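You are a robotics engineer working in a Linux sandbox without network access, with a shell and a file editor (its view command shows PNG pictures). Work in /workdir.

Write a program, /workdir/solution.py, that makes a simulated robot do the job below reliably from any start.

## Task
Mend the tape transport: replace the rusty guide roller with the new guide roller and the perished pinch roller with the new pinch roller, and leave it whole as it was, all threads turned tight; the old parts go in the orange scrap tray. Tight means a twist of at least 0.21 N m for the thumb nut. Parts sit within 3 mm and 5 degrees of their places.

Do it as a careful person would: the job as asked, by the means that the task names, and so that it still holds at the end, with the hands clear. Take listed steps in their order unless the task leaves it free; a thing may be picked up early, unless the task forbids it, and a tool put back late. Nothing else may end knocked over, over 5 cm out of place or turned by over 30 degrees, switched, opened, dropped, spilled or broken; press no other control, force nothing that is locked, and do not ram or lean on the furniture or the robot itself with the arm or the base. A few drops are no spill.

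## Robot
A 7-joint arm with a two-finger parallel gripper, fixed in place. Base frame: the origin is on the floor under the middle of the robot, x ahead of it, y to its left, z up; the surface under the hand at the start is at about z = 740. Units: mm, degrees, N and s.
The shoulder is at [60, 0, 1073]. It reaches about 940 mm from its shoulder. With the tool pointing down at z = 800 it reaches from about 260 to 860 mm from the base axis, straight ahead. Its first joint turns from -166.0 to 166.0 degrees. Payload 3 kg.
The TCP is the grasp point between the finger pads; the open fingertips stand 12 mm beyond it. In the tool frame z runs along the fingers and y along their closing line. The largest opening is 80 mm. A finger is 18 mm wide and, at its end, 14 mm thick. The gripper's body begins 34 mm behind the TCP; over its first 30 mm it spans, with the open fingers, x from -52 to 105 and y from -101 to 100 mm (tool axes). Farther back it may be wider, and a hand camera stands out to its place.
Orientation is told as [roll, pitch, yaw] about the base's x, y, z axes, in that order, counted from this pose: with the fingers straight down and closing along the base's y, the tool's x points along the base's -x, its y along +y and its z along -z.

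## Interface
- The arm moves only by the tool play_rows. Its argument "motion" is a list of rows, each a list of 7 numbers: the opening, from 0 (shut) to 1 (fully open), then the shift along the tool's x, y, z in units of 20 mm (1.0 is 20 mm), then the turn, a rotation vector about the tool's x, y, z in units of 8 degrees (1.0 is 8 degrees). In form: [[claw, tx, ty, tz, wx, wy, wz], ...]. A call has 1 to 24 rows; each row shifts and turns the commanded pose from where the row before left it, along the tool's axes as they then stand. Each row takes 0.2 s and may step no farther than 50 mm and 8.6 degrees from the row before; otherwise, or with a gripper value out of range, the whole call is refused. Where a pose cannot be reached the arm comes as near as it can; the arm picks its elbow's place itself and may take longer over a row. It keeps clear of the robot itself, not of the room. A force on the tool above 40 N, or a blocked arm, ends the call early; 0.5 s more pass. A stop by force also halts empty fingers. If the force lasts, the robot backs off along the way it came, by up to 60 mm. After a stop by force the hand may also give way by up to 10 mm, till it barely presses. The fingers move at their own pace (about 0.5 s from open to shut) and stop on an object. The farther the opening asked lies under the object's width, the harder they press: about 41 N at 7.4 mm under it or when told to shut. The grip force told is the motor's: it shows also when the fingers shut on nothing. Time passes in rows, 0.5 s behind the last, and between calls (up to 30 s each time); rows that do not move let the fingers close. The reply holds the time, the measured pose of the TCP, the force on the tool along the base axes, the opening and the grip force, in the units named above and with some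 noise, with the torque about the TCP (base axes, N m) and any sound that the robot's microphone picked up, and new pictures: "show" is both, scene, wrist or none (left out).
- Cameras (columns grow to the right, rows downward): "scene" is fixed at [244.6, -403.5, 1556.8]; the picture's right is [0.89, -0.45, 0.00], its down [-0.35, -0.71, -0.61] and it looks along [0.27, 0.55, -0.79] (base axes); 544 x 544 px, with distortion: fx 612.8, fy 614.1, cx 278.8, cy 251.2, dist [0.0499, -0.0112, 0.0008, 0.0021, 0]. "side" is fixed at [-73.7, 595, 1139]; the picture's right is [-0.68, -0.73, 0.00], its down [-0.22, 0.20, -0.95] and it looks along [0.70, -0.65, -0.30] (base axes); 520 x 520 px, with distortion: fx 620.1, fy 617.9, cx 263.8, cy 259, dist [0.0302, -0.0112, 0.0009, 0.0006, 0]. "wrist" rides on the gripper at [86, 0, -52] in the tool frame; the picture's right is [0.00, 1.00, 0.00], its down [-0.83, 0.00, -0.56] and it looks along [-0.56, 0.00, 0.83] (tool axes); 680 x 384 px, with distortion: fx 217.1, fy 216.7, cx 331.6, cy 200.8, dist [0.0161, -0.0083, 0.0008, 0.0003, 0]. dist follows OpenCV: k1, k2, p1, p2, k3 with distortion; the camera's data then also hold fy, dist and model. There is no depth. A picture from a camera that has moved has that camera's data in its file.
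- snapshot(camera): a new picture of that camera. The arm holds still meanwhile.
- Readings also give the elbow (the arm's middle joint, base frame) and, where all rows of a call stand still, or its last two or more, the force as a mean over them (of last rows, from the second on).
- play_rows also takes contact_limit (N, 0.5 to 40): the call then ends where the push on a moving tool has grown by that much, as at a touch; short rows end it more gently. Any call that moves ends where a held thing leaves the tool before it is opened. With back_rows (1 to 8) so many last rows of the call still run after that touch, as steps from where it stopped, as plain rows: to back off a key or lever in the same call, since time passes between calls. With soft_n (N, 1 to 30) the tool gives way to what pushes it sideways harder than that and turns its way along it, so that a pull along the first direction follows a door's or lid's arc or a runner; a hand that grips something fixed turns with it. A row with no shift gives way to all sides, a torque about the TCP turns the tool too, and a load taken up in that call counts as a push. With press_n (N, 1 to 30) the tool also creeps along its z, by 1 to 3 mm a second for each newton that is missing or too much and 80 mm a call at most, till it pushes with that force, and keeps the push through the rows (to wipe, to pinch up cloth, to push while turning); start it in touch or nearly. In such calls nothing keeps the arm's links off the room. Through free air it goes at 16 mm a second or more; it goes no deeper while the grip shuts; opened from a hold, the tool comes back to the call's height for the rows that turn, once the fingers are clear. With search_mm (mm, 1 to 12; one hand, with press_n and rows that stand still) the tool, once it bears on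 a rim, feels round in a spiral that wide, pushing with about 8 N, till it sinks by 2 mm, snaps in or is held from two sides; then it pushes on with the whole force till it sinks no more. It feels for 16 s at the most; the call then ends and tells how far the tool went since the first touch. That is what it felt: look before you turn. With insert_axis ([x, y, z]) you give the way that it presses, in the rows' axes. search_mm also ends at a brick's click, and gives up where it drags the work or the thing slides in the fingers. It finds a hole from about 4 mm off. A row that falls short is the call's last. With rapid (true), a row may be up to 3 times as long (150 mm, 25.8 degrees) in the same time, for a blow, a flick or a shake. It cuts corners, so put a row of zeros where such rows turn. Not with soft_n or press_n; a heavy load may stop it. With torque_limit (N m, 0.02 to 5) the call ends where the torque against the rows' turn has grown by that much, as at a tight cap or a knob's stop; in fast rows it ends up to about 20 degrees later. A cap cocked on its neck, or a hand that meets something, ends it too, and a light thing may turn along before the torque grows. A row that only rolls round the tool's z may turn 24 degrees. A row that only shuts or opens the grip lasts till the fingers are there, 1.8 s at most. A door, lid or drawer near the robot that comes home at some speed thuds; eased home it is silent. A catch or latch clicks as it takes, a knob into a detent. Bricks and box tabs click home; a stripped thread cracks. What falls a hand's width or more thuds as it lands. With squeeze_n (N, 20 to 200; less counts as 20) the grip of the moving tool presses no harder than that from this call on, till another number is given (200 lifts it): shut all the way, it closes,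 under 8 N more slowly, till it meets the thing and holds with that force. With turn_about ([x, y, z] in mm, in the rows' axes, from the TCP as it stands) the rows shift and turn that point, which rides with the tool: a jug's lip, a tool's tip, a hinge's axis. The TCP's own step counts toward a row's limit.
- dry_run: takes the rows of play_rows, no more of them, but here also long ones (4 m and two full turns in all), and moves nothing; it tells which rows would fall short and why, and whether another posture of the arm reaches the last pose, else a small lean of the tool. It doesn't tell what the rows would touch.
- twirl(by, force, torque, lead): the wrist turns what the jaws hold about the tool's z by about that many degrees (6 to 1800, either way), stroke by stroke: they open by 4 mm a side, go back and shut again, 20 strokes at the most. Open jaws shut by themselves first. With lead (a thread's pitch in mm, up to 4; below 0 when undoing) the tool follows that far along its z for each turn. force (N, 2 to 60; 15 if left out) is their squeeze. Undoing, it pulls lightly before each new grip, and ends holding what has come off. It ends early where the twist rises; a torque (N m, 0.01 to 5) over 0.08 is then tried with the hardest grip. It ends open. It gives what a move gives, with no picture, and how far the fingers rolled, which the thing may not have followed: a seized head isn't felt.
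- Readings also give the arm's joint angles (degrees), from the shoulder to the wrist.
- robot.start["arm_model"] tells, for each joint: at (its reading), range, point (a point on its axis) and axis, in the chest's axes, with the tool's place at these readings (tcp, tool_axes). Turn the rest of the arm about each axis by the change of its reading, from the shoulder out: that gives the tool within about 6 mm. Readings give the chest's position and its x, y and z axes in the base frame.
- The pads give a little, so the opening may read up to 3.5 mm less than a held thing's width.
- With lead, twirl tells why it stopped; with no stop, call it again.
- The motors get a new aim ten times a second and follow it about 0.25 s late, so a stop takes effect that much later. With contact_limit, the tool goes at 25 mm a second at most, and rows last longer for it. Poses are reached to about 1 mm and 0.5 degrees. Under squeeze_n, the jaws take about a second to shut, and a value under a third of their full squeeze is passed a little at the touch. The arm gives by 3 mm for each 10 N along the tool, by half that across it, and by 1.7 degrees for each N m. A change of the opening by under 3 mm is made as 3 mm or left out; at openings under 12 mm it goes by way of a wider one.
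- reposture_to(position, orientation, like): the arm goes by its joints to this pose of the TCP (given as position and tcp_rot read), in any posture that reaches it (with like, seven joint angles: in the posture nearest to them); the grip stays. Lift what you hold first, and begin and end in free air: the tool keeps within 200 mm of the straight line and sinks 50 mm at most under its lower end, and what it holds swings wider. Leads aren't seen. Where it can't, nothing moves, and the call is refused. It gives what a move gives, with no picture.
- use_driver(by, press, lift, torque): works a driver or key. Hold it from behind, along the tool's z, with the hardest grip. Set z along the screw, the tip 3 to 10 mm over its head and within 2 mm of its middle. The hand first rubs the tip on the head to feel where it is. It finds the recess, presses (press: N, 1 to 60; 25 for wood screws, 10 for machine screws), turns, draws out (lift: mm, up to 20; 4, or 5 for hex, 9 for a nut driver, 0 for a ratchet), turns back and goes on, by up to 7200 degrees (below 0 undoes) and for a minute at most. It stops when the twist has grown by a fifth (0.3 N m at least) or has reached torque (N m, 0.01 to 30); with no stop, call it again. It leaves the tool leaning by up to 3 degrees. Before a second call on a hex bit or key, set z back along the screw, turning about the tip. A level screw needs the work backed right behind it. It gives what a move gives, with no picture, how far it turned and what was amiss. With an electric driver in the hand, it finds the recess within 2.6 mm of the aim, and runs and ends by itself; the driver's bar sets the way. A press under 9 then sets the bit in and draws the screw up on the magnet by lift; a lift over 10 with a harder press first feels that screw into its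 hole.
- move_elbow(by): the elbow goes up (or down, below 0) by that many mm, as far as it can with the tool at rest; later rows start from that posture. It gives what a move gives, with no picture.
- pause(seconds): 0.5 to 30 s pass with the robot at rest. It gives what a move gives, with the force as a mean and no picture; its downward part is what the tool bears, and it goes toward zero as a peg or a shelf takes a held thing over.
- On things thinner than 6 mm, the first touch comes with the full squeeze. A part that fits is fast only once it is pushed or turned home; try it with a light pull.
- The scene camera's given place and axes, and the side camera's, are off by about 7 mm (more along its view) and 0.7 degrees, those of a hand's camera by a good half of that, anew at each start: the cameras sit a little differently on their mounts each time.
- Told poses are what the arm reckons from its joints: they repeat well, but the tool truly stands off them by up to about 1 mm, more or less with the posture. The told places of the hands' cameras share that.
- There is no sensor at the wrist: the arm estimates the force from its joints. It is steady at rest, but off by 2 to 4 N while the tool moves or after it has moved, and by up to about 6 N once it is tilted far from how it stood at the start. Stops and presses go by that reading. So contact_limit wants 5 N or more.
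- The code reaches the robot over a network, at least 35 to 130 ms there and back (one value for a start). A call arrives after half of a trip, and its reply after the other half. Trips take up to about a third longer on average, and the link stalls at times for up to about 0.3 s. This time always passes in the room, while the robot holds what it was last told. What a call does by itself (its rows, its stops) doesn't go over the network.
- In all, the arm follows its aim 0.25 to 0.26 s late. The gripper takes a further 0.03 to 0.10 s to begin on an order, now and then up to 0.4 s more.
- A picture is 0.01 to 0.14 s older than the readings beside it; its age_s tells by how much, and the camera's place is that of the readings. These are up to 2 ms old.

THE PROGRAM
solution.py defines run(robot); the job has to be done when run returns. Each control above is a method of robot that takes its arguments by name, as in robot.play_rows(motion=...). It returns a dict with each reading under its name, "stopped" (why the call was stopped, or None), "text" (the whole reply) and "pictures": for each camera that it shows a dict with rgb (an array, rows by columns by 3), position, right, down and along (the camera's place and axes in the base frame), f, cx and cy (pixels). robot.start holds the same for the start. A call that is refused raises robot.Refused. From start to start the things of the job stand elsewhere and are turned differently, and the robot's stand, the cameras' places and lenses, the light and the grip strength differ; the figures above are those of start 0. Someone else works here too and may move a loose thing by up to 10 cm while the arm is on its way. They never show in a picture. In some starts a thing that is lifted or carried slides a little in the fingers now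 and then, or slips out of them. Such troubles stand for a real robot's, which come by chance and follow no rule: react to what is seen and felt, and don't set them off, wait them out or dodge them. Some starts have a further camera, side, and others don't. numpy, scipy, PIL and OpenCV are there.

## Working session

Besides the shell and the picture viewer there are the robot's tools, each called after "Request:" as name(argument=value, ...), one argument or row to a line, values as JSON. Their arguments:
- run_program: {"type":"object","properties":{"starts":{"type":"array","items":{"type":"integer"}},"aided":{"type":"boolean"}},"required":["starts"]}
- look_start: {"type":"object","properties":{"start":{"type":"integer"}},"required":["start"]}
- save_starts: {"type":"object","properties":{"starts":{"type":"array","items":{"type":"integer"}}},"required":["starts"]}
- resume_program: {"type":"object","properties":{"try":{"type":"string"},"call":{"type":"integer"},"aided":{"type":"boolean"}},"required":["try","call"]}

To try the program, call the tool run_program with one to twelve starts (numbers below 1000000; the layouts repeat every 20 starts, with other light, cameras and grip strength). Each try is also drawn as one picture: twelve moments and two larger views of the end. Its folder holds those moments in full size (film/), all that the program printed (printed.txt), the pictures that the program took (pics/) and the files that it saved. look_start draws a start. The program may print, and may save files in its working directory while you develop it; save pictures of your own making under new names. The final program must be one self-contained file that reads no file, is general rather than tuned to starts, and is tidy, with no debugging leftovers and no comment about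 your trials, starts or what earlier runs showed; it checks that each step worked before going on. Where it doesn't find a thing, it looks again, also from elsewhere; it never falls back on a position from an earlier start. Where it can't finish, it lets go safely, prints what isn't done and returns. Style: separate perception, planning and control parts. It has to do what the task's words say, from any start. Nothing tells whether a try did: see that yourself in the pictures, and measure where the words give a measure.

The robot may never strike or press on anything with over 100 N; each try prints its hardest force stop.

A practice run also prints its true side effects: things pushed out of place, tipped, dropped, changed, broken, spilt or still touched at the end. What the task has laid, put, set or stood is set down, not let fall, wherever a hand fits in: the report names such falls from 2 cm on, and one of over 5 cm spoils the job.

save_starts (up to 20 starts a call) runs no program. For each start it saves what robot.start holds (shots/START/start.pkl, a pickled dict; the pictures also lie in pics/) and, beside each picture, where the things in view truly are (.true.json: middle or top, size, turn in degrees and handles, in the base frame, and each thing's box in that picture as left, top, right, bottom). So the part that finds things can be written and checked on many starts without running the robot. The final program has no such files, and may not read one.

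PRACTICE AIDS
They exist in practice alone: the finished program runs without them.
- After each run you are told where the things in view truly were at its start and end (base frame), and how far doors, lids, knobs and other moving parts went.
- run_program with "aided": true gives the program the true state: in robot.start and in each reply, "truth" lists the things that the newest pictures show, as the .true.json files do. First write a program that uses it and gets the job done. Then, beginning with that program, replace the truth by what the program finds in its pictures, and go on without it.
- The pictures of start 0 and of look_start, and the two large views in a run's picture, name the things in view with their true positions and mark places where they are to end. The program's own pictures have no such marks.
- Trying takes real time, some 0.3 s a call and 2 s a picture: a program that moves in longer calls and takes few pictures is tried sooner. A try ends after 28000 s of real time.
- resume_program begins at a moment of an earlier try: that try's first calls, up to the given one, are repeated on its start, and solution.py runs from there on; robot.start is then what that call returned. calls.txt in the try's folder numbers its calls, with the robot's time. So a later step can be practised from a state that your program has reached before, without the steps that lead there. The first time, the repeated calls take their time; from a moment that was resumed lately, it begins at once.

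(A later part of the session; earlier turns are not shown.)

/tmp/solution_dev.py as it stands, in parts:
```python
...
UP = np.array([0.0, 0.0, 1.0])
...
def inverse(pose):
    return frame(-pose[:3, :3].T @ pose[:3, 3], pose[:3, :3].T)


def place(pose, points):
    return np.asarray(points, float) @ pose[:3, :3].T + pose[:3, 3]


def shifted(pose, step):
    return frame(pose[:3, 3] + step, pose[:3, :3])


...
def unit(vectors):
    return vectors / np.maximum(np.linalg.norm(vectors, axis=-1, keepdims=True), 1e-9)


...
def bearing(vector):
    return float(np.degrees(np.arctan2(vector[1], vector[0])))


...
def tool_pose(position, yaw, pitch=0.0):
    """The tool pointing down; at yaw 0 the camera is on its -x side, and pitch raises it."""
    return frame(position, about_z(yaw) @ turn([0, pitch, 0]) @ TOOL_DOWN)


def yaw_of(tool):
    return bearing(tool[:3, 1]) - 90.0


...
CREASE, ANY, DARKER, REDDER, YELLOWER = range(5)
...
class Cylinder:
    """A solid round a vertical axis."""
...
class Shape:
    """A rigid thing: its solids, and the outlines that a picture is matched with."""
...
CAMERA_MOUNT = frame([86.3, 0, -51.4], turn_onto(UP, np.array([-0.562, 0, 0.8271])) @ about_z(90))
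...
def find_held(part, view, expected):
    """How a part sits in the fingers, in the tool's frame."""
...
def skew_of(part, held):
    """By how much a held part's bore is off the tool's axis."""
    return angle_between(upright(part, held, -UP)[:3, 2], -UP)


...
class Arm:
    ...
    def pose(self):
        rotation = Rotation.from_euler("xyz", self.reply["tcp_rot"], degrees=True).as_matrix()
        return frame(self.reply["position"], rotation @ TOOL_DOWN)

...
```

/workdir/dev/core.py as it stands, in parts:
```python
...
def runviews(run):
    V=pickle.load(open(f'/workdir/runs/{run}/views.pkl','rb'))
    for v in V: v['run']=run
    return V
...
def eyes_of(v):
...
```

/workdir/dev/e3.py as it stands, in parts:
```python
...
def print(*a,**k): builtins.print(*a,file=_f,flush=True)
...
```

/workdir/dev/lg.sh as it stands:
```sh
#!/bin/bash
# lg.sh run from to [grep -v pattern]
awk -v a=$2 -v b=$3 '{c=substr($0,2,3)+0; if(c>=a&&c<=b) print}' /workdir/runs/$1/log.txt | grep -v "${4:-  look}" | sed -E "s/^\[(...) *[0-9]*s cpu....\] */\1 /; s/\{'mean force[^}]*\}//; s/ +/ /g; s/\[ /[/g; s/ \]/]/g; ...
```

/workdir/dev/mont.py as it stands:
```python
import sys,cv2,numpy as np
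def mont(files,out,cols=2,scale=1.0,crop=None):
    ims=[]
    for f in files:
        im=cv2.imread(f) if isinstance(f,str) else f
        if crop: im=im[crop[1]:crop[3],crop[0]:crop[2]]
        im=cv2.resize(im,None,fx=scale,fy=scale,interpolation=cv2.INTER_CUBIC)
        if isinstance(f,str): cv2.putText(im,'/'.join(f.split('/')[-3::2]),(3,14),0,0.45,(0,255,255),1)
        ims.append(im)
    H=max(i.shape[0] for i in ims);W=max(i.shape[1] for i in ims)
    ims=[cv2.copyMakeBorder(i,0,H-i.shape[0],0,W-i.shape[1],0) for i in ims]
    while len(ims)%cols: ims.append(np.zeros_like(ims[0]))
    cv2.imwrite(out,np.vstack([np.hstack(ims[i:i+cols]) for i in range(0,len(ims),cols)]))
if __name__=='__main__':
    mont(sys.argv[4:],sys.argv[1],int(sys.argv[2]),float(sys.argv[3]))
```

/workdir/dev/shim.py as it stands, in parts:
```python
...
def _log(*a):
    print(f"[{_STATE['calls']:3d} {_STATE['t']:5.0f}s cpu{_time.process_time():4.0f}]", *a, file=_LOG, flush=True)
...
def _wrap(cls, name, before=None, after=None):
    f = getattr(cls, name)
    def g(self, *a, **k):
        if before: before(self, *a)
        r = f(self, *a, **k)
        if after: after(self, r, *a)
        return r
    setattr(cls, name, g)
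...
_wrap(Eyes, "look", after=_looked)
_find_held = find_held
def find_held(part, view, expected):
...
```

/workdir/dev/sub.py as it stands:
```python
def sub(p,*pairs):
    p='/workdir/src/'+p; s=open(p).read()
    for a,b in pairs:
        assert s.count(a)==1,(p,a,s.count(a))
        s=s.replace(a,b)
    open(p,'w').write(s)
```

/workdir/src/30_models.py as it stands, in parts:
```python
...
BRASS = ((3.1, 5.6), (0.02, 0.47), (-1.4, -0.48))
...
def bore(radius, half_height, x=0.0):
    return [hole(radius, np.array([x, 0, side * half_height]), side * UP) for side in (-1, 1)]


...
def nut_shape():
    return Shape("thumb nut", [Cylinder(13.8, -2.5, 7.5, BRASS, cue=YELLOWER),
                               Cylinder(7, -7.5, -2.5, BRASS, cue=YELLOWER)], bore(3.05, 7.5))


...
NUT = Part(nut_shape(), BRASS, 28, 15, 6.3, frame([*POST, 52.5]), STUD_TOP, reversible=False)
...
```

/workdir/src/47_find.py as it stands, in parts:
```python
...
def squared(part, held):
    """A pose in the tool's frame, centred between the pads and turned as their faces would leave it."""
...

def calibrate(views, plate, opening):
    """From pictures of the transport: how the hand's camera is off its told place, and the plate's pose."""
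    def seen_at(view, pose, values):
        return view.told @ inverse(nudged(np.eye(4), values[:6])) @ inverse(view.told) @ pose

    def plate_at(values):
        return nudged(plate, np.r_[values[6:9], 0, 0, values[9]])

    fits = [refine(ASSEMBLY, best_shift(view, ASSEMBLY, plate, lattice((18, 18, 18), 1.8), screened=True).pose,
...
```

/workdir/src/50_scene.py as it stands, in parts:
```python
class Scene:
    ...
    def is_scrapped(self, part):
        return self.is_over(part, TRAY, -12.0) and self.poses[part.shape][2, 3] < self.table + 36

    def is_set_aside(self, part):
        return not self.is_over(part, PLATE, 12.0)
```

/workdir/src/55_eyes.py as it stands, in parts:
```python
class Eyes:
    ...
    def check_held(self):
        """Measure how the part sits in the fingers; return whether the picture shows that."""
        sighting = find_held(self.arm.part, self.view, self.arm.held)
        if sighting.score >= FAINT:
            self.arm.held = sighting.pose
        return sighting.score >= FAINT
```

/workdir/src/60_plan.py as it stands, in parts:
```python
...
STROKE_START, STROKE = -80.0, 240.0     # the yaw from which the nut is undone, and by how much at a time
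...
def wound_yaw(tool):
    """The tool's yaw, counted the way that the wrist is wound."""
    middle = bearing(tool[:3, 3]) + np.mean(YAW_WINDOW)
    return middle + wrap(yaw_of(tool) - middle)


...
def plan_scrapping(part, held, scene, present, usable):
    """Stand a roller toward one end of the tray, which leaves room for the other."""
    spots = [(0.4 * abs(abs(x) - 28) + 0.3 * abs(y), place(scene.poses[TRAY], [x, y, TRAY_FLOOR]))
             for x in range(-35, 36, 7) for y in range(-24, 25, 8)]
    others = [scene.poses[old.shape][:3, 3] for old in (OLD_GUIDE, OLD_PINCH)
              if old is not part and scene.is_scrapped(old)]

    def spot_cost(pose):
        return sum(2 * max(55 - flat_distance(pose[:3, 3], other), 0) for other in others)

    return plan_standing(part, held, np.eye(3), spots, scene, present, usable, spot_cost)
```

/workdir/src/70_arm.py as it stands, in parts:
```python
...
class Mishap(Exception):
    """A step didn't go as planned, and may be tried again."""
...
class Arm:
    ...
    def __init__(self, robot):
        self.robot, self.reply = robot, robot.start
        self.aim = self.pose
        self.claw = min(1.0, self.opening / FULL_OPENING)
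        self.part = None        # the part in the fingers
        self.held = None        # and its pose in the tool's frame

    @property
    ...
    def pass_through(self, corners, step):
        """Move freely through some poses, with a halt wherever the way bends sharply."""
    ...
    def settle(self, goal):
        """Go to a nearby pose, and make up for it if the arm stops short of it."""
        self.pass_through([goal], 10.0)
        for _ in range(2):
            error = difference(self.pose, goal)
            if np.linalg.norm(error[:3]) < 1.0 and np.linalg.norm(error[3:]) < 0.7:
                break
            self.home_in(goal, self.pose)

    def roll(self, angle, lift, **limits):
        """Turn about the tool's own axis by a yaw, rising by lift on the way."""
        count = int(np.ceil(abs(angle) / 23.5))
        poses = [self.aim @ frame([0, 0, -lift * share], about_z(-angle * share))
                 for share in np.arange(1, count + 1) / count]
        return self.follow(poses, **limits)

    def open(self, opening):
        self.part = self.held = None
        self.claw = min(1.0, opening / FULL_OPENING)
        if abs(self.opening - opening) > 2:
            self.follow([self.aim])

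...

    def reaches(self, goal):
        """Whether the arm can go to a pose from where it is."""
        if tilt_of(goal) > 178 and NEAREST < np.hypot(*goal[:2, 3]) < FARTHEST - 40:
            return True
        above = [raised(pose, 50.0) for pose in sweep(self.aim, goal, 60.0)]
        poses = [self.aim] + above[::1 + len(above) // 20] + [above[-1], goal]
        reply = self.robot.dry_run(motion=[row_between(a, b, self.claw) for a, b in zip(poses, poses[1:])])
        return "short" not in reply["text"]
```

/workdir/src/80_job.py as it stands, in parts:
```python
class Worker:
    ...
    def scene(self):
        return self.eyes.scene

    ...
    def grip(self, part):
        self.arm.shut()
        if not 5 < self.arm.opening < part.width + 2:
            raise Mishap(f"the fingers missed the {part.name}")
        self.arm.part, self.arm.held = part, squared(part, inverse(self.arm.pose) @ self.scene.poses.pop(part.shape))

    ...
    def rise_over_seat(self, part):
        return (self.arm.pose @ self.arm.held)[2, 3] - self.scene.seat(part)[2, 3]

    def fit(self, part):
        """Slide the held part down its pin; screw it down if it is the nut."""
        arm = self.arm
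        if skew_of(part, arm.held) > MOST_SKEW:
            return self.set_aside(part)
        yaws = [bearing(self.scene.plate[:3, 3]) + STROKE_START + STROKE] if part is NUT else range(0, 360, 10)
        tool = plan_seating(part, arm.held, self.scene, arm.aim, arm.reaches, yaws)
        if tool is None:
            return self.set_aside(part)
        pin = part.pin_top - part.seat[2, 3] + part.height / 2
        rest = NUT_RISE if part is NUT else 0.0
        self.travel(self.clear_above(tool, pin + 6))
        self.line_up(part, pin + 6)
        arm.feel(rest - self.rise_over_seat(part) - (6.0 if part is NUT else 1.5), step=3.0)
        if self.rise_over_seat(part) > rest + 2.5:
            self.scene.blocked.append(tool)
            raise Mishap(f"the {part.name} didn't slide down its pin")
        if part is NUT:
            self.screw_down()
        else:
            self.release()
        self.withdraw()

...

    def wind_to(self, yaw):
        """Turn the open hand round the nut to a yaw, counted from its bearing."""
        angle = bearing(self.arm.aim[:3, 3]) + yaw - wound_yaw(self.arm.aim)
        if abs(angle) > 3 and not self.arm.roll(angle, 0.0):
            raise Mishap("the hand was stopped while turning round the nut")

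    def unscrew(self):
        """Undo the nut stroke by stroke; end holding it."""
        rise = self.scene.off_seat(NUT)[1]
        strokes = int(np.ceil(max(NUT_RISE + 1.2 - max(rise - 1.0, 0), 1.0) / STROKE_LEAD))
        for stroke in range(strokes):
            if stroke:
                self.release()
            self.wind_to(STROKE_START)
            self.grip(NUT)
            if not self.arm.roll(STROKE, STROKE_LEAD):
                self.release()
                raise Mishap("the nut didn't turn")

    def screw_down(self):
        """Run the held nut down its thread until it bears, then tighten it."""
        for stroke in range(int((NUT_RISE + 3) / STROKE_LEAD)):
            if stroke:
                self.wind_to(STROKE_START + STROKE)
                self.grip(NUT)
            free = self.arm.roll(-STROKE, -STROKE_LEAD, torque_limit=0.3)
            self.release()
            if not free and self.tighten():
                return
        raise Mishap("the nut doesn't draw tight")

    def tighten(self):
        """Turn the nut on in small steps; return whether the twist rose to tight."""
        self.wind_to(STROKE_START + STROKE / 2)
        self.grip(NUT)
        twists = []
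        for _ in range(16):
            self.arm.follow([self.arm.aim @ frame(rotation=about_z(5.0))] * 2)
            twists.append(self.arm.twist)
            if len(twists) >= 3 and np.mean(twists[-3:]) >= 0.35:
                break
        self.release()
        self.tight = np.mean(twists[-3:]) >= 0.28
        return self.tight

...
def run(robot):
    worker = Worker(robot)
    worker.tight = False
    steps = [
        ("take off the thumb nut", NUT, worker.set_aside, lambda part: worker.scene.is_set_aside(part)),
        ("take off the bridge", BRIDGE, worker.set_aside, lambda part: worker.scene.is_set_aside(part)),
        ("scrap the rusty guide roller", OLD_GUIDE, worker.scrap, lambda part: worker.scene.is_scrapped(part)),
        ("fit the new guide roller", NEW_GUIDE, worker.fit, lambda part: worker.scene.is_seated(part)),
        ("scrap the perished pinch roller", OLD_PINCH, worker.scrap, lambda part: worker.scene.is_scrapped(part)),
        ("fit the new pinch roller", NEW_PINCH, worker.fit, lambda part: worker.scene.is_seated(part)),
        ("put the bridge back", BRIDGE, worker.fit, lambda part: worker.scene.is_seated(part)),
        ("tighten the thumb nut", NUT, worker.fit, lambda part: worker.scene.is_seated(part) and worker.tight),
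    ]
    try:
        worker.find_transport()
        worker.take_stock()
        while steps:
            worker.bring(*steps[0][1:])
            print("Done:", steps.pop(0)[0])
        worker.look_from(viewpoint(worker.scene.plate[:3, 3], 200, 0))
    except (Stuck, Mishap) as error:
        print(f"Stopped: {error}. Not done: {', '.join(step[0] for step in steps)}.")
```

View /workdir/pics/m.png

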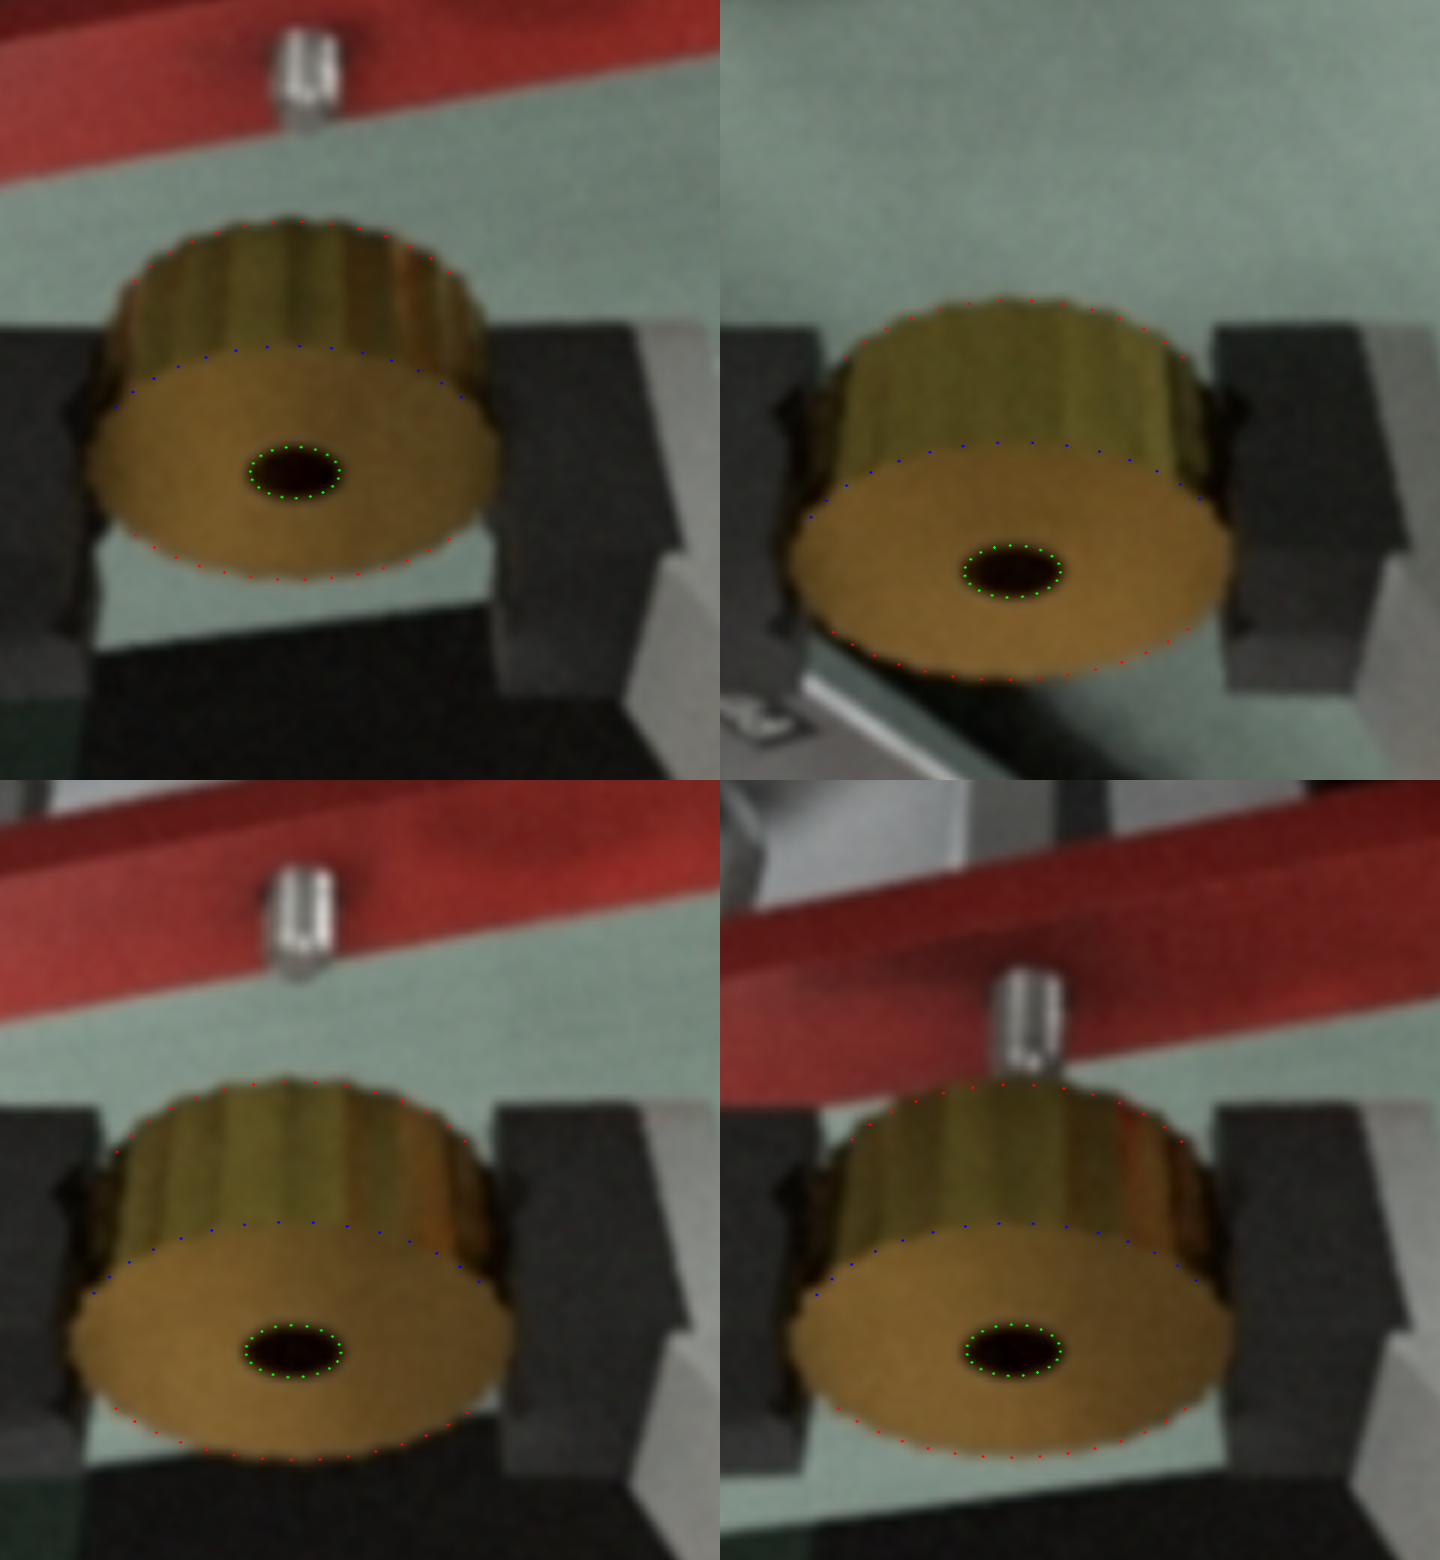

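```bash
cd /workdir && dev/lg.sh 017_start0 28 77 | awk 'NR<22 || NR>44' | cut -c1-110; dev/lg.sh 017_start0 155 171 | cut -c1-150;  dev/lg.sh 017_start0 228 243 | cut -c1-150
```

```text
 28 see plate 0.79 [536.1 49.7 761.9] tilt 0 yaw -90.1 err [1.1 -0.3 -15.1] tt 0 yaw -90.0 
 28 see thumb nut 0.62 [502.1 49.6 814.3] tilt 0 yaw -90.1 err [1.1 -0.4 0.3] tt 0 yaw -90.0 
 29 play 1 [501.6 49.6 881.] [0. -0.2 30.] F [-1.4 -0.9 1.1] Tz -0.05 w 38.1 
 30 play 4 [502. 49.5 846.9] [0. -0.1 30.] F [-1.1 -0.5 1.2] Tz 0.1 w 38.1 
 31 play 1 [502. 49.5 846.8] [0. -0.1 30.] F [-1.1 -0.5 1.3] Tz 0.1 w 38.1 
 32 play 7 cont [502.3 49. 821.4] [0. -0.1 30.] F [-2.1 -0.1 1.7] Tz 0.13 w 38.1 
 32 == unscrew
 33 play 5 [502.3 48.9 821.] [0. 0.1 -74.8] F [-2.8 -2.7 0.8] Tz 0.0 w 38.1 
 34 play 1 [501.4 48.7 820.9] [0. 0.1 -74.5] F [-5. -4. 0.3] Tz -0.03 w 26.7 
 35 play 11 [500.3 50.3 821.6] [0. 0. 166.2] F [-7.4 -1.4 1.2] Tz -0.03 w 26.7 
 36 play 1 [500.3 50.3 821.6] [0. 0.1 166.5] F [-2.3 -2.9 0.1] Tz 0.05 w 37.5 
 37 play 11 [502. 49.2 822.1] [0. 0.2 -74.6] F [-2.8 -1.5 -1.3] Tz 0.14 w 37.5 
 38 play 1 [501.2 49. 822.2] [-0.2 0.2 -74.6] F [-2.4 -3.5 -0.3] Tz 0.02 w 26.4 
 39 play 11 [500.4 50.1 822.8] [0. 0. 166.] F [-9.9 1.1 0.2] Tz -0.06 w 26.4 
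 40 play 1 [500.4 50.1 822.8] [0. 0. 166.3] F [-1.5 -2.2 1.5] Tz -0.04 w 38.4 
 41 play 11 [502.1 49.4 823.1] [0.1 0.1 -74.8] F [-2.6 -2.4 -1.2] Tz 0.09 w 38.4 
 42 play 1 [501.1 49.5 822.9] [0. 0.1 -74.7] F [-5.2 -3.2 -0.2] Tz -0.11 w 26.4 
 43 play 11 [500.6 49.8 823.7] [0. 0.1 165.9] F [-4.9 -1.7 -1.4] Tz 0.11 w 26.4 
 44 play 1 [502.5 49.4 824.2] [0. 0.1 165.9] F [-2.3 -2.8 -0.4] Tz -0.06 w 38.4 
 45 play 11 [502.3 49.3 824.2] [0.1 -0.2 -74.7] F [-3.6 -0.7 0.6] Tz 0.03 w 38.4 
 46 play 1 [501. 48.9 824.1] [0. -0.1 -74.5] F [-3.3 -0.3 0.6] Tz 0.07 w 26.4 
 70 play 1 [501.5 49.2 830.9] [0.2 0.1 -74.3] F [-4.1 -2.9 -0.5] Tz -0.03 w 26.4 
 71 play 11 [501.3 49.8 831.7] [0.1 -0.3 165.9] F [-5.2 2.2 -1.5] Tz -0.06 w 26.4 
 72 play 1 [502.3 49. 831.3] [-0.2 0. 165.6] F [-0.4 -2.4 0.9] Tz -0.18 w 38.4 
 73 play 11 [502.1 49.2 831.6] [0.3 -0.1 -75.] F [-3.3 -3.5 0.6] Tz -0.11 w 38.4 
 74 play 1 [501.6 49.3 831.8] [0.2 0. -74.3] F [-7.1 -3.3 0.1] Tz -0.08 w 26.4 
 75 play 11 [501.4 49.7 832.3] [-0.3 -0.1 166.2] F [-2.5 0.8 -1.4] Tz 0.03 w 26.4 
 76 play 4 cont [502.4 49.2 853.3] [-0.3 0.1 165.7] F [-3.1 -1.9 -2.3] Tz -0.04 w 26.4 
 77 held thumb nut 0.78 [-1.5 -0.1 12.3] skew 0.5 moved [-1.9 -0.1 2. 0.3 -0.4 -0.] err [-0.5 0.4 -1.1] tt 0 y
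 77 == set_down thumb nut
155 play 9 cont [509.4 326.8 769.3] [0.1 -0.2 139.9] F [-1.6 -2.2 2.2] Tz 0.01 w 40.8 
156 play 1 [509.3 326.8 769.2] [0.1 -0.1 139.9] F [-1.6 -2. 2.2] Tz 0.02 w 29.4 
157 play 6 cont [509.2 326.8 798.6] [0.1 -0.1 139.9] F [-2.3 -1.3 -0.9] Tz 0.03 w 29.4 
158 held new guide roller 0.71 [-0.1 0. 7.9] skew 0.3 moved [0.1 0. -0.4 0.1 0.1 0.] err [0.6 -0.6 0.7] tt 0 yaw 131.0
158 == fit new guide roller
159 play 14 [501.4 95.1 847.8] [0.1 -0.1 139.9] F [-2. -1.4 -1.3] Tz -0.09 w 29.4 
160 play 1 [501.4 95.3 847.6] [0. -0.1 139.9] F [-2. -1.4 -1.4] Tz -0.06 w 29.4 
161 play 1 [501.7 96.4 845.9] [0.1 -0.2 139.9] F [-3.7 -0.5 -0.7] Tz -0.02 w 29.4 
161 == line_up new guide roller
162 held new guide roller 0.69 [-0.1 -0. 7.9] skew 0.1 moved [-0.1 -0. 0. -0.1 -0.2 0.] err [1.1 -0.1 1.4] tt 0 yaw 131.0
162 see plate 0.68 [535.7 49.9 762.4] tilt 0 yaw -89.9 err [0.7 -0.1 -14.6] tt 0 yaw -90.0 
163 play 2 [501.2 96.2 834.1] [-0.1 0.3 139.9] F [-3.6 -1.8 0.3] Tz -0.02 w 29.4 
164 held new guide roller 0.68 [-0.2 -0. 8.] skew 0.1 moved [-0. -0. 0. 0. -0.1 0.] err [0.6 -0.2 0.3] tt 0 yaw 131.0
164 see plate 0.66 [534.8 49.9 762.3] tilt 0 yaw -90.2 err [-0.2 -0.1 -14.7] tt 0 yaw -90.0 
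165 play 14 cont [501.5 95.7 794.4] [-0.1 0.4 139.9] F [-2.8 -1.6 2.5] Tz 0.03 w 29.4 STOP stopped in row 14: the force on the tool changed by as much
166 play 1 [501.5 95.7 794.4] [-0.1 0.4 139.9] F [-2.5 -1.5 1.8] Tz 0.01 w 41.4 
167 play 7 cont [501.1 96.2 826.5] [-0.1 0.4 139.9] F [-1. -2.1 -1.8] Tz -0.02 w 41.4 
167 == inspect new guide roller
168 play 1 [501.1 96.2 826.4] [-0.1 0.4 139.9] F [-1. -2. -1.9] Tz -0.02 w 80.1 
169 play 4 [501.3 96.1 851.4] [0. -0.2 139.9] F [-1.6 -3.1 -1.5] Tz -0.13 w 80.1 
170 play 1 [501.3 96.2 851.3] [0. -0.2 139.9] F [-1.6 -3.1 -1.6] Tz -0.14 w 80.1 
171 see plate 0.72 [534.9 50. 762.2] tilt 0 yaw -90.3 err [-0.1 0. -14.8] tt 0 yaw -90.0 
171 see new guide roller 0.56 [501.4 96. 786.1] tilt 0 yaw -90.3 err [0.4 -0. 0.1] tt 0 yaw 131.0 
171 == bring perished pinch roller
171 == pick_up perished pinch roller
171 == aim_at perished pinch roller
228 play 9 cont [371.4 78.4 753.2] [0.3 0. 90.7] F [-0.2 -2.8 -0.9] Tz 0.0 w 27.9 
229 play 1 [371.5 78.4 753.2] [0.3 0. 90.6] F [-0.1 -3. -0.8] Tz 0.0 w 17.4 
230 play 7 cont [371.3 78.7 787.3] [0.3 0. 90.6] F [-1.2 -3. -0.9] Tz -0.14 w 17.4 
231 held roller bridge 0.67 [-0.9 -0. 9.3] skew 0.2 moved [0.1 -0. 0. -0.1 -0.2 -0.1] err [0.5 0.3 0.4] tt 0 yaw -89.0
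231 == fit roller bridge
232 play 11 [501. 48.4 847.3] [0. 0.1 90.2] F [-2.2 -2.6 -0.4] Tz -0.03 w 17.4 
233 play 1 [500.9 48.5 847.3] [0. 0.1 90.2] F [-2.1 -2.6 -0.5] Tz -0.02 w 17.4 
233 == line_up roller bridge
234 held roller bridge 0.61 [-0.9 -0. 9.4] skew 0.3 moved [0. -0. 0.1 0.1 -0.1 0.1] err [0.2 0. 0.3] tt 0 yaw -90.0
234 see plate 0.86 [535.4 50.2 762.2] tilt 0 yaw -90.1 err [0.4 0.2 -14.8] tt 0 yaw -90.0 
235 play 2 [501.5 49.5 834.4] [0. 0.1 90.2] F [-1.1 -2.3 0.8] Tz 0.13 w 17.4 
236 held roller bridge 0.67 [-0.8 0. 9.3] skew 0.2 moved [0.1 0. -0.1 0. 0.1 -0.] err [0.6 -0. 0.2] tt 0 yaw -90.0
236 see plate 0.86 [535.5 50.3 762.1] tilt 0 yaw -90.0 err [0.5 0.3 -14.9] tt 0 yaw -90.0 
237 play 8 cont [501.6 49.2 812.1] [0.1 0.1 90.] F [-1.6 -4.3 1.2] Tz 0.09 w 17.4 
238 play 1 [501.4 49.2 810.8] [0.1 0.1 90.] F [-2.3 -3.9 -1.2] Tz 0.1 w 27.6 
239 play 6 cont [501.5 49.5 839.2] [0.1 0.1 90.] F [-1. -2.3 -1.6] Tz -0.08 w 27.6 
239 == inspect roller bridge
240 play 1 [501.5 49.5 839.1] [0.1 0.1 90.] F [-0.9 -2.3 -1.6] Tz -0.08 w 79.5 
241 play 4 [501.9 50.7 868.1] [0.1 0.1 90.] F [-2. 0.4 -1.] Tz -0.02 w 79.5 
242 play 1 [502. 50.7 868.1] [0.1 0.1 90.] F [-2. 0.6 -0.9] Tz -0.02 w 79.5 
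243 see plate 0.86 [535.7 50.2 762.1] tilt 0 yaw -90.0 err [0.7 0.2 -14.9] tt 0 yaw -90.0 
243 see roller bridge 0.73 [502.1 49.7 803.] tilt 0 yaw -89.9 err [1.1 -0.3 -0.] tt 0 yaw -90.0 
243 == bring thumb nut
243 == pick_up thumb nut
243 == aim_at thumb nut
```

```bash
cd /workdir/dev; python - <<'E'
from sub import sub
sub('30_models.py',('''    return Shape("thumb nut", [Cylinder(13.8, -2.5, 7.5, BRASS, cue=YELLOWER),
                               Cylinder(7, -7.5, -2.5, BRASS, cue=YELLOWER)], bore(3.05, 7.5))''',
'''    return Shape("thumb nut", [Cylinder(13.8, -2.5, 7.5, BRASS), Cylinder(7, -7.5, -2.5, BRASS)], bore(3.05, 7.5))'''))
E
cat > t6.py <<'E'
from core import *
for run in ('016_start0','017_start0','017_start3'):
  V=runviews(run)
  for v in V:
    if v['part']=='thumb nut':
        e=eyes_of(v); view=e.view
        s=find_held(NUT,view,e.arm.held); print(run,v['call'],round(s.score,2),s.pose[:3,3],round(skew_of(NUT,s.pose),1),'prev',v['held'][:3,3])
E
python t6.py
```

```text
016_start0 77 0.91 [-0.67 -0.02 11.96] 0.2 prev [ 0.28 -0.   10.88]
016_start0 82 0.89 [-0.27  0.03 11.74] 0.4 prev [-1.23 -0.04 12.31]
017_start0 77 0.9 [-0.18 -0.07 11.49] 0.4 prev [ 0.38  0.   10.28]
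017_start0 82 0.87 [-0.13 -0.04 11.48] 0.4 prev [-1.52 -0.12 12.31]
017_start0 254 0.88 [-0.01 -0.09  4.77] 0.9 prev [-0.69  0.    5.31]
017_start0 258 0.89 [-0.25  0.05  4.89] 0.5 prev [-0.92 -0.18  5.23]
017_start0 260 0.87 [-0.49 -0.03  5.07] 0.5 prev [-1.64 -0.01  5.6 ]
017_start0 262 0.87 [-0.64 -0.05  5.16] 0.5 prev [-1.15 -0.08  5.43]
017_start0 264 0.84 [-0.81 -0.04  5.24] 0.6 prev [-1.77 -0.1   5.76]
017_start3 77 0.93 [-0.91 -0.06 10.73] 0.1 prev [-0.42 -0.    8.42]
017_start3 82 0.87 [-0.55 -0.05 10.44] 0.2 prev [-2.04 -0.05 11.46]
```

```bash
cd /workdir/dev; python - <<'E'
from sub import sub
sub('47_find.py',('''def calibrate(views''','''def anchored(seen, gripped):
    """A picture tells a held part's distance poorly; unless it has slid, the grip tells that better."""
    sight = unit(seen[:3, 3] - CAMERA_MOUNT[:3, 3])
    change = seen[:3, 3] - gripped[:3, 3]
    depth = change @ sight
    stayed = np.linalg.norm(change - depth * sight) < 1.0 and abs(depth) < 2.5
    return shifted(seen, -(0.6 if stayed else 0.1) * depth * sight)


def calibrate(views'''))
sub('55_eyes.py',("self.arm.held = sighting.pose","self.arm.held = anchored(sighting.pose, self.arm.gripped)"))
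sub('70_arm.py',
('''        self.held = None        # and its pose in the tool's frame
''','''        self.gripped = None     # its pose in the tool's frame when it was taken
        self.held = None        # and as last seen
'''),
('''        """Go to a nearby pose, and make up for it if the arm stops short of it."""
        self.pass_through([goal], 10.0)
''','''        """Make up for it if the arm has stopped short of a pose."""
'''),
('''    def reaches(self''','''    def hold(self, part, held):
        self.part, self.gripped, self.held = part, held, held

    def reaches(self'''))
sub('50_scene.py',('''    def is_set_aside(self''','''    def leaves_room(self, part):
        """Whether a part lies in the tray, and so far to one side that another fits in."""
        if not self.is_scrapped(part):
            return False
        x, y = np.abs(place(inverse(self.poses[TRAY]), self.poses[part.shape][:3, 3])[:2])
        return x + 0.5 * y > 20

    def is_set_aside(self'''))
sub('60_plan.py',("spots = [(0.4 * abs(abs(x) - 28) + 0.3 * abs(y),","spots = [(2 * max(30 - abs(x), 0) + 0.3 * abs(y),"),
("for x in range(-35, 36, 7) for y in range(-24, 25, 8)]","for x in range(-36, 37, 6) for y in range(-24, 25, 8)]"))
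sub('80_job.py',
("        self.arm.part, self.arm.held = part, squared(part, inverse(self.arm.pose) @ self.scene.poses.pop(part.shape))",
 "        self.arm.hold(part, squared(part, inverse(self.arm.pose) @ self.scene.poses.pop(part.shape)))"),
('''    def wind_to(self, yaw):
        """Turn the open hand round the nut to a yaw, counted from its bearing."""
        angle = bearing(self.arm.aim[:3, 3]) + yaw - wound_yaw(self.arm.aim)
        if abs(angle) > 3 and not self.arm.roll(angle, 0.0):
            raise Mishap("the hand was stopped while turning round the nut")
''','''    def grip_nut(self, yaw):
        """Turn the open hand round the nut to a yaw, counted from its bearing, and grip it."""
        middle = self.scene.poses[NUT.shape][:3, 3]
        angle = bearing(middle) + yaw - wound_yaw(self.arm.aim)
        if abs(angle) > 3 and not self.arm.roll(angle, 0.0):
            raise Mishap("the hand was stopped while turning round the nut")
        self.arm.settle(tool_pose(middle + NUT.grip_height * UP, yaw_of(self.arm.aim)))
        self.grip(NUT)
'''),
('''            self.wind_to(STROKE_START)
            self.grip(NUT)
''','''            self.grip_nut(STROKE_START)
'''),
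('''                self.wind_to(STROKE_START + STROKE)
                self.grip(NUT)
''','''                self.grip_nut(STROKE_START + STROKE)
'''),
('''        self.wind_to(STROKE_START + STROKE / 2)
        self.grip(NUT)
''','''        self.grip_nut(STROKE_START + STROKE / 2)
'''),
('''        if self.rise_over_seat(part) > rest + 2.5:''','''        if self.rise_over_seat(part) > rest + (1.2 if part is NUT else 2.5):'''),
("lambda part: worker.scene.is_scrapped(part)),\n        (\"fit the new guide","lambda part: worker.scene.leaves_room(part)),\n        (\"fit the new guide"),
)
s=open('shim.py').read()
s=s.replace('_find_held = find_held','''_wrap(Worker, "rise_over_seat", after=lambda self, r, part: _log("  rise", part.name, round(r, 1)))
_find_held = find_held''')
open('shim.py','w').write(s)
E
./build.sh shim
```

```text
1999 solution.py
```

Request:
run_program(
  starts=[0,3,8,4],
  aided=true,
)

```text
start 0: the program ran to its end; ended at 537 s after 330 calls; force stops 0; side effects: none; picture: runs/018_start0/film.png
truly, at the start (base frame, mm): guide roller middle [509.0, 327.0, 761.0], turned 131.0 degrees; pinch roller middle [535.0, 250.0, 761.0], turned -90.0 degrees; roller bridge middle [501.0, 50.0, 803.0], turned -90.0 degrees; thumb nut middle [501.0, 50.0, 814.0], turned -90.0 degrees; rusty guide roller middle [501.0, 96.0, 786.0], turned -90.0 degrees; perished pinch roller middle [501.0, 4.0, 786.0], turned -90.0 degrees; orange scrap tray top [528.0, -192.0, 744.0], turned -87.0 degrees; roller board middle [525.0, 280.0, 750.0], turned -90.0 degrees; tape transport plate middle [535.0, 50.0, 777.0], turned -90.0 degrees
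truly, at the end (base frame, mm): guide roller middle [499.0, 96.0, 786.0], turned 101.0 degrees; pinch roller middle [499.0, 4.0, 786.0], turned -110.0 degrees; roller bridge middle [499.0, 49.0, 803.0], turned -90.0 degrees; thumb nut middle [499.0, 49.0, 814.0], turned 92.0 degrees; rusty guide roller middle [530.0, -216.0, 756.0], turned -60.0 degrees; perished pinch roller middle [526.0, -168.0, 756.0], turned -110.0 degrees; orange scrap tray top [528.0, -192.0, 744.0], turned -87.0 degrees; tape transport plate middle [533.0, 50.0, 777.0], turned -90.0 degrees; tape transport leaflet middle [815.0, 50.0, 873.0], turned -90.0 degrees; roller board middle [525.0, 281.0, 750.0], turned -90.0 degrees; scrap tray middle [528.0, -192.0, 755.0], turned -87.0 degrees
Done: take off the thumb nut
Done: take off the bridge
Done: scrap the rusty guide roller
Done: fit the new guide roller
Done: scrap the perished pinch roller
Done: fit the new pinch roller
Done: put the bridge back
Done: tighten the thumb nut
calls 330 time 536.5 cpu 74

start 3: the program ran to its end; ended at 510 s after 283 calls; force stops 0; side effects: none; picture: runs/018_start3/film.png
truly, at the start (base frame, mm): guide roller middle [485.0, 214.0, 761.0], turned -90.0 degrees; pinch roller middle [469.0, 108.0, 759.0], turned -150.0 degrees; roller bridge middle [451.0, -50.0, 803.0], turned -90.0 degrees; thumb nut middle [451.0, -50.0, 814.0], turned -90.0 degrees; rusty guide roller middle [451.0, -4.0, 786.0], turned -90.0 degrees; perished pinch roller middle [451.0, -96.0, 786.0], turned -90.0 degrees; orange scrap tray top [471.0, -276.0, 744.0], turned -98.0 degrees; scrap tray middle [471.0, -276.0, 755.0], turned -98.0 degrees; tape transport plate middle [485.0, -50.0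, 777.0], turned -90.0 degrees; red patch lead middle [629.0, -485.0, 743.0]
truly, at the end (base frame, mm): guide roller middle [451.0, -4.0, 786.0], turned -100.0 degrees; pinch roller middle [450.0, -96.0, 786.0], turned -135.0 degrees; roller bridge middle [450.0, -50.0, 803.0], turned -90.0 degrees; thumb nut middle [450.0, -50.0, 814.0], turned 24.0 degrees; rusty guide roller middle [467.0, -306.0, 756.0], turned -110.0 degrees; perished pinch roller middle [474.0, -258.0, 756.0], turned -110.0 degrees; orange scrap tray top [471.0, -276.0, 744.0], turned -98.0 degrees; tape transport plate middle [484.0, -50.0, 777.0], turned -90.0 degrees; tape transport leaflet middle [765.0, -50.0, 873.0], turned -90.0 degrees; scrap tray middle [471.0, -276.0, 755.0], turned -98.0 degrees; roller board middle [475.0, 180.0, 750.0], turned -90.0 degrees
Done: take off the thumb nut
Done: take off the bridge
Done: scrap the rusty guide roller
Done: fit the new guide roller
Done: scrap the perished pinch roller
Done: fit the new pinch roller
Done: put the bridge back
Done: tighten the thumb nut
calls 283 time 509.5 cpu 80

start 8: the program ran to its end; ended at 924 s after 505 calls; force stops 2, the hardest at 40 N; side effects: none; picture: runs/018_start8/film.png
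truly, at the start (base frame, mm): guide roller middle [237.0, 741.0, 761.0], turned -45.0 degrees; pinch roller middle [252.0, 675.0, 761.0], turned -179.0 degrees; roller bridge middle [390.0, 531.0, 803.0], turned -45.0 degrees; thumb nut middle [390.0, 531.0, 814.0], turned -45.0 degrees; rusty guide roller middle [357.0, 564.0, 786.0], turned -45.0 degrees; perished pinch roller middle [422.0, 499.0, 786.0], turned -45.0 degrees; orange scrap tray top [617.0, 365.0, 744.0], turned -42.0 degrees; tape transport plate middle [414.0, 555.0, 777.0], turned -45.0 degrees; roller board middle [254.0, 710.0, 750.0], turned -45.0 degrees; scrap tray middle [617.0, 365.0, 755.0], turned -42.0 degrees
truly, at the end (base frame, mm): guide roller middle [360.0, 514.0, 786.0], turned 1.0 degrees; pinch roller middle [448.0, 540.0, 786.0], turned -12.0 degrees; roller bridge middle [404.0, 527.0, 803.0], turned 16.0 degrees; thumb nut middle [404.0, 527.0, 814.0], turned 150.0 degrees; rusty guide roller middle [591.0, 390.0, 756.0], turned -49.0 degrees; perished pinch roller middle [625.0, 358.0, 756.0], turned -44.0 degrees; orange scrap tray top [617.0, 366.0, 744.0], turned -42.0 degrees; tape transport plate middle [395.0, 560.0, 777.0], turned 16.0 degrees; roller board middle [253.0, 711.0, 750.0], turned -45.0 degrees; tape transport leaflet middle [611.0, 753.0, 873.0], turned -45.0 degrees; scrap tray middle [617.0, 366.0, 755.0], turned -42.0 degrees
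Done: take off the thumb nut
Done: take off the bridge
Done: scrap the rusty guide roller
Done: fit the new guide roller
Done: scrap the perished pinch roller
Trying again: the new pinch roller didn't slide down its pin.
Done: fit the new pinch roller
Done: put the bridge back
Trying again: the hand was stopped while turning round the nut.
Trying again: the hand was stopped while turning round the nut.
Done: tighten the thumb nut
calls 505 time 924.1 cpu 107

start 4: the program ran to its end; ended at 510 s after 288 calls; force stops 0; side effects: none; picture: runs/018_start4/film.png
truly, at the start (base frame, mm): guide roller middle [199.0, 542.0, 758.0], turned -95.0 degrees; pinch roller middle [163.0, 664.0, 756.0], turned -145.0 degrees; roller bridge middle [354.0, 425.0, 803.0], turned -45.0 degrees; thumb nut middle [354.0, 425.0, 814.0], turned -45.0 degrees; rusty guide roller middle [322.0, 457.0, 786.0], turned -45.0 degrees; perished pinch roller middle [387.0, 392.0, 786.0], turned -45.0 degrees; orange scrap tray top [539.0, 286.0, 744.0], turned -68.0 degrees; roller board middle [216.0, 607.0, 750.0], turned -41.0 degrees; tape transport plate middle [378.0, 449.0, 777.0], turned -45.0 degrees
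truly, at the end (base frame, mm): guide roller middle [321.0, 456.0, 786.0], turned -146.0 degrees; pinch roller middle [386.0, 391.0, 786.0], turned 78.0 degrees; roller bridge middle [354.0, 423.0, 803.0], turned -45.0 degrees; thumb nut middle [353.0, 424.0, 814.0], turned 154.0 degrees; rusty guide roller middle [527.0, 313.0, 756.0], turned -65.0 degrees; perished pinch roller middle [545.0, 270.0, 756.0], turned -75.0 degrees; orange scrap tray top [539.0, 286.0, 744.0], turned -68.0 degrees; tape transport plate middle [377.0, 448.0, 777.0], turned -45.0 degrees; tape transport leaflet middle [576.0, 647.0, 873.0], turned -45.0 degrees; roller board middle [216.0, 607.0, 750.0], turned -41.0 degrees; scrap tray middle [539.0, 286.0, 755.0], turned -68.0 degrees
Done: take off the thumb nut
Done: take off the bridge
Done: scrap the rusty guide roller
Done: fit the new guide roller
Done: scrap the perished pinch roller
Trying again: the new pinch roller didn't slide down its pin.
Done: fit the new pinch roller
Done: put the bridge back
Done: tighten the thumb nut
calls 288 time 509.7 cpu 68
```

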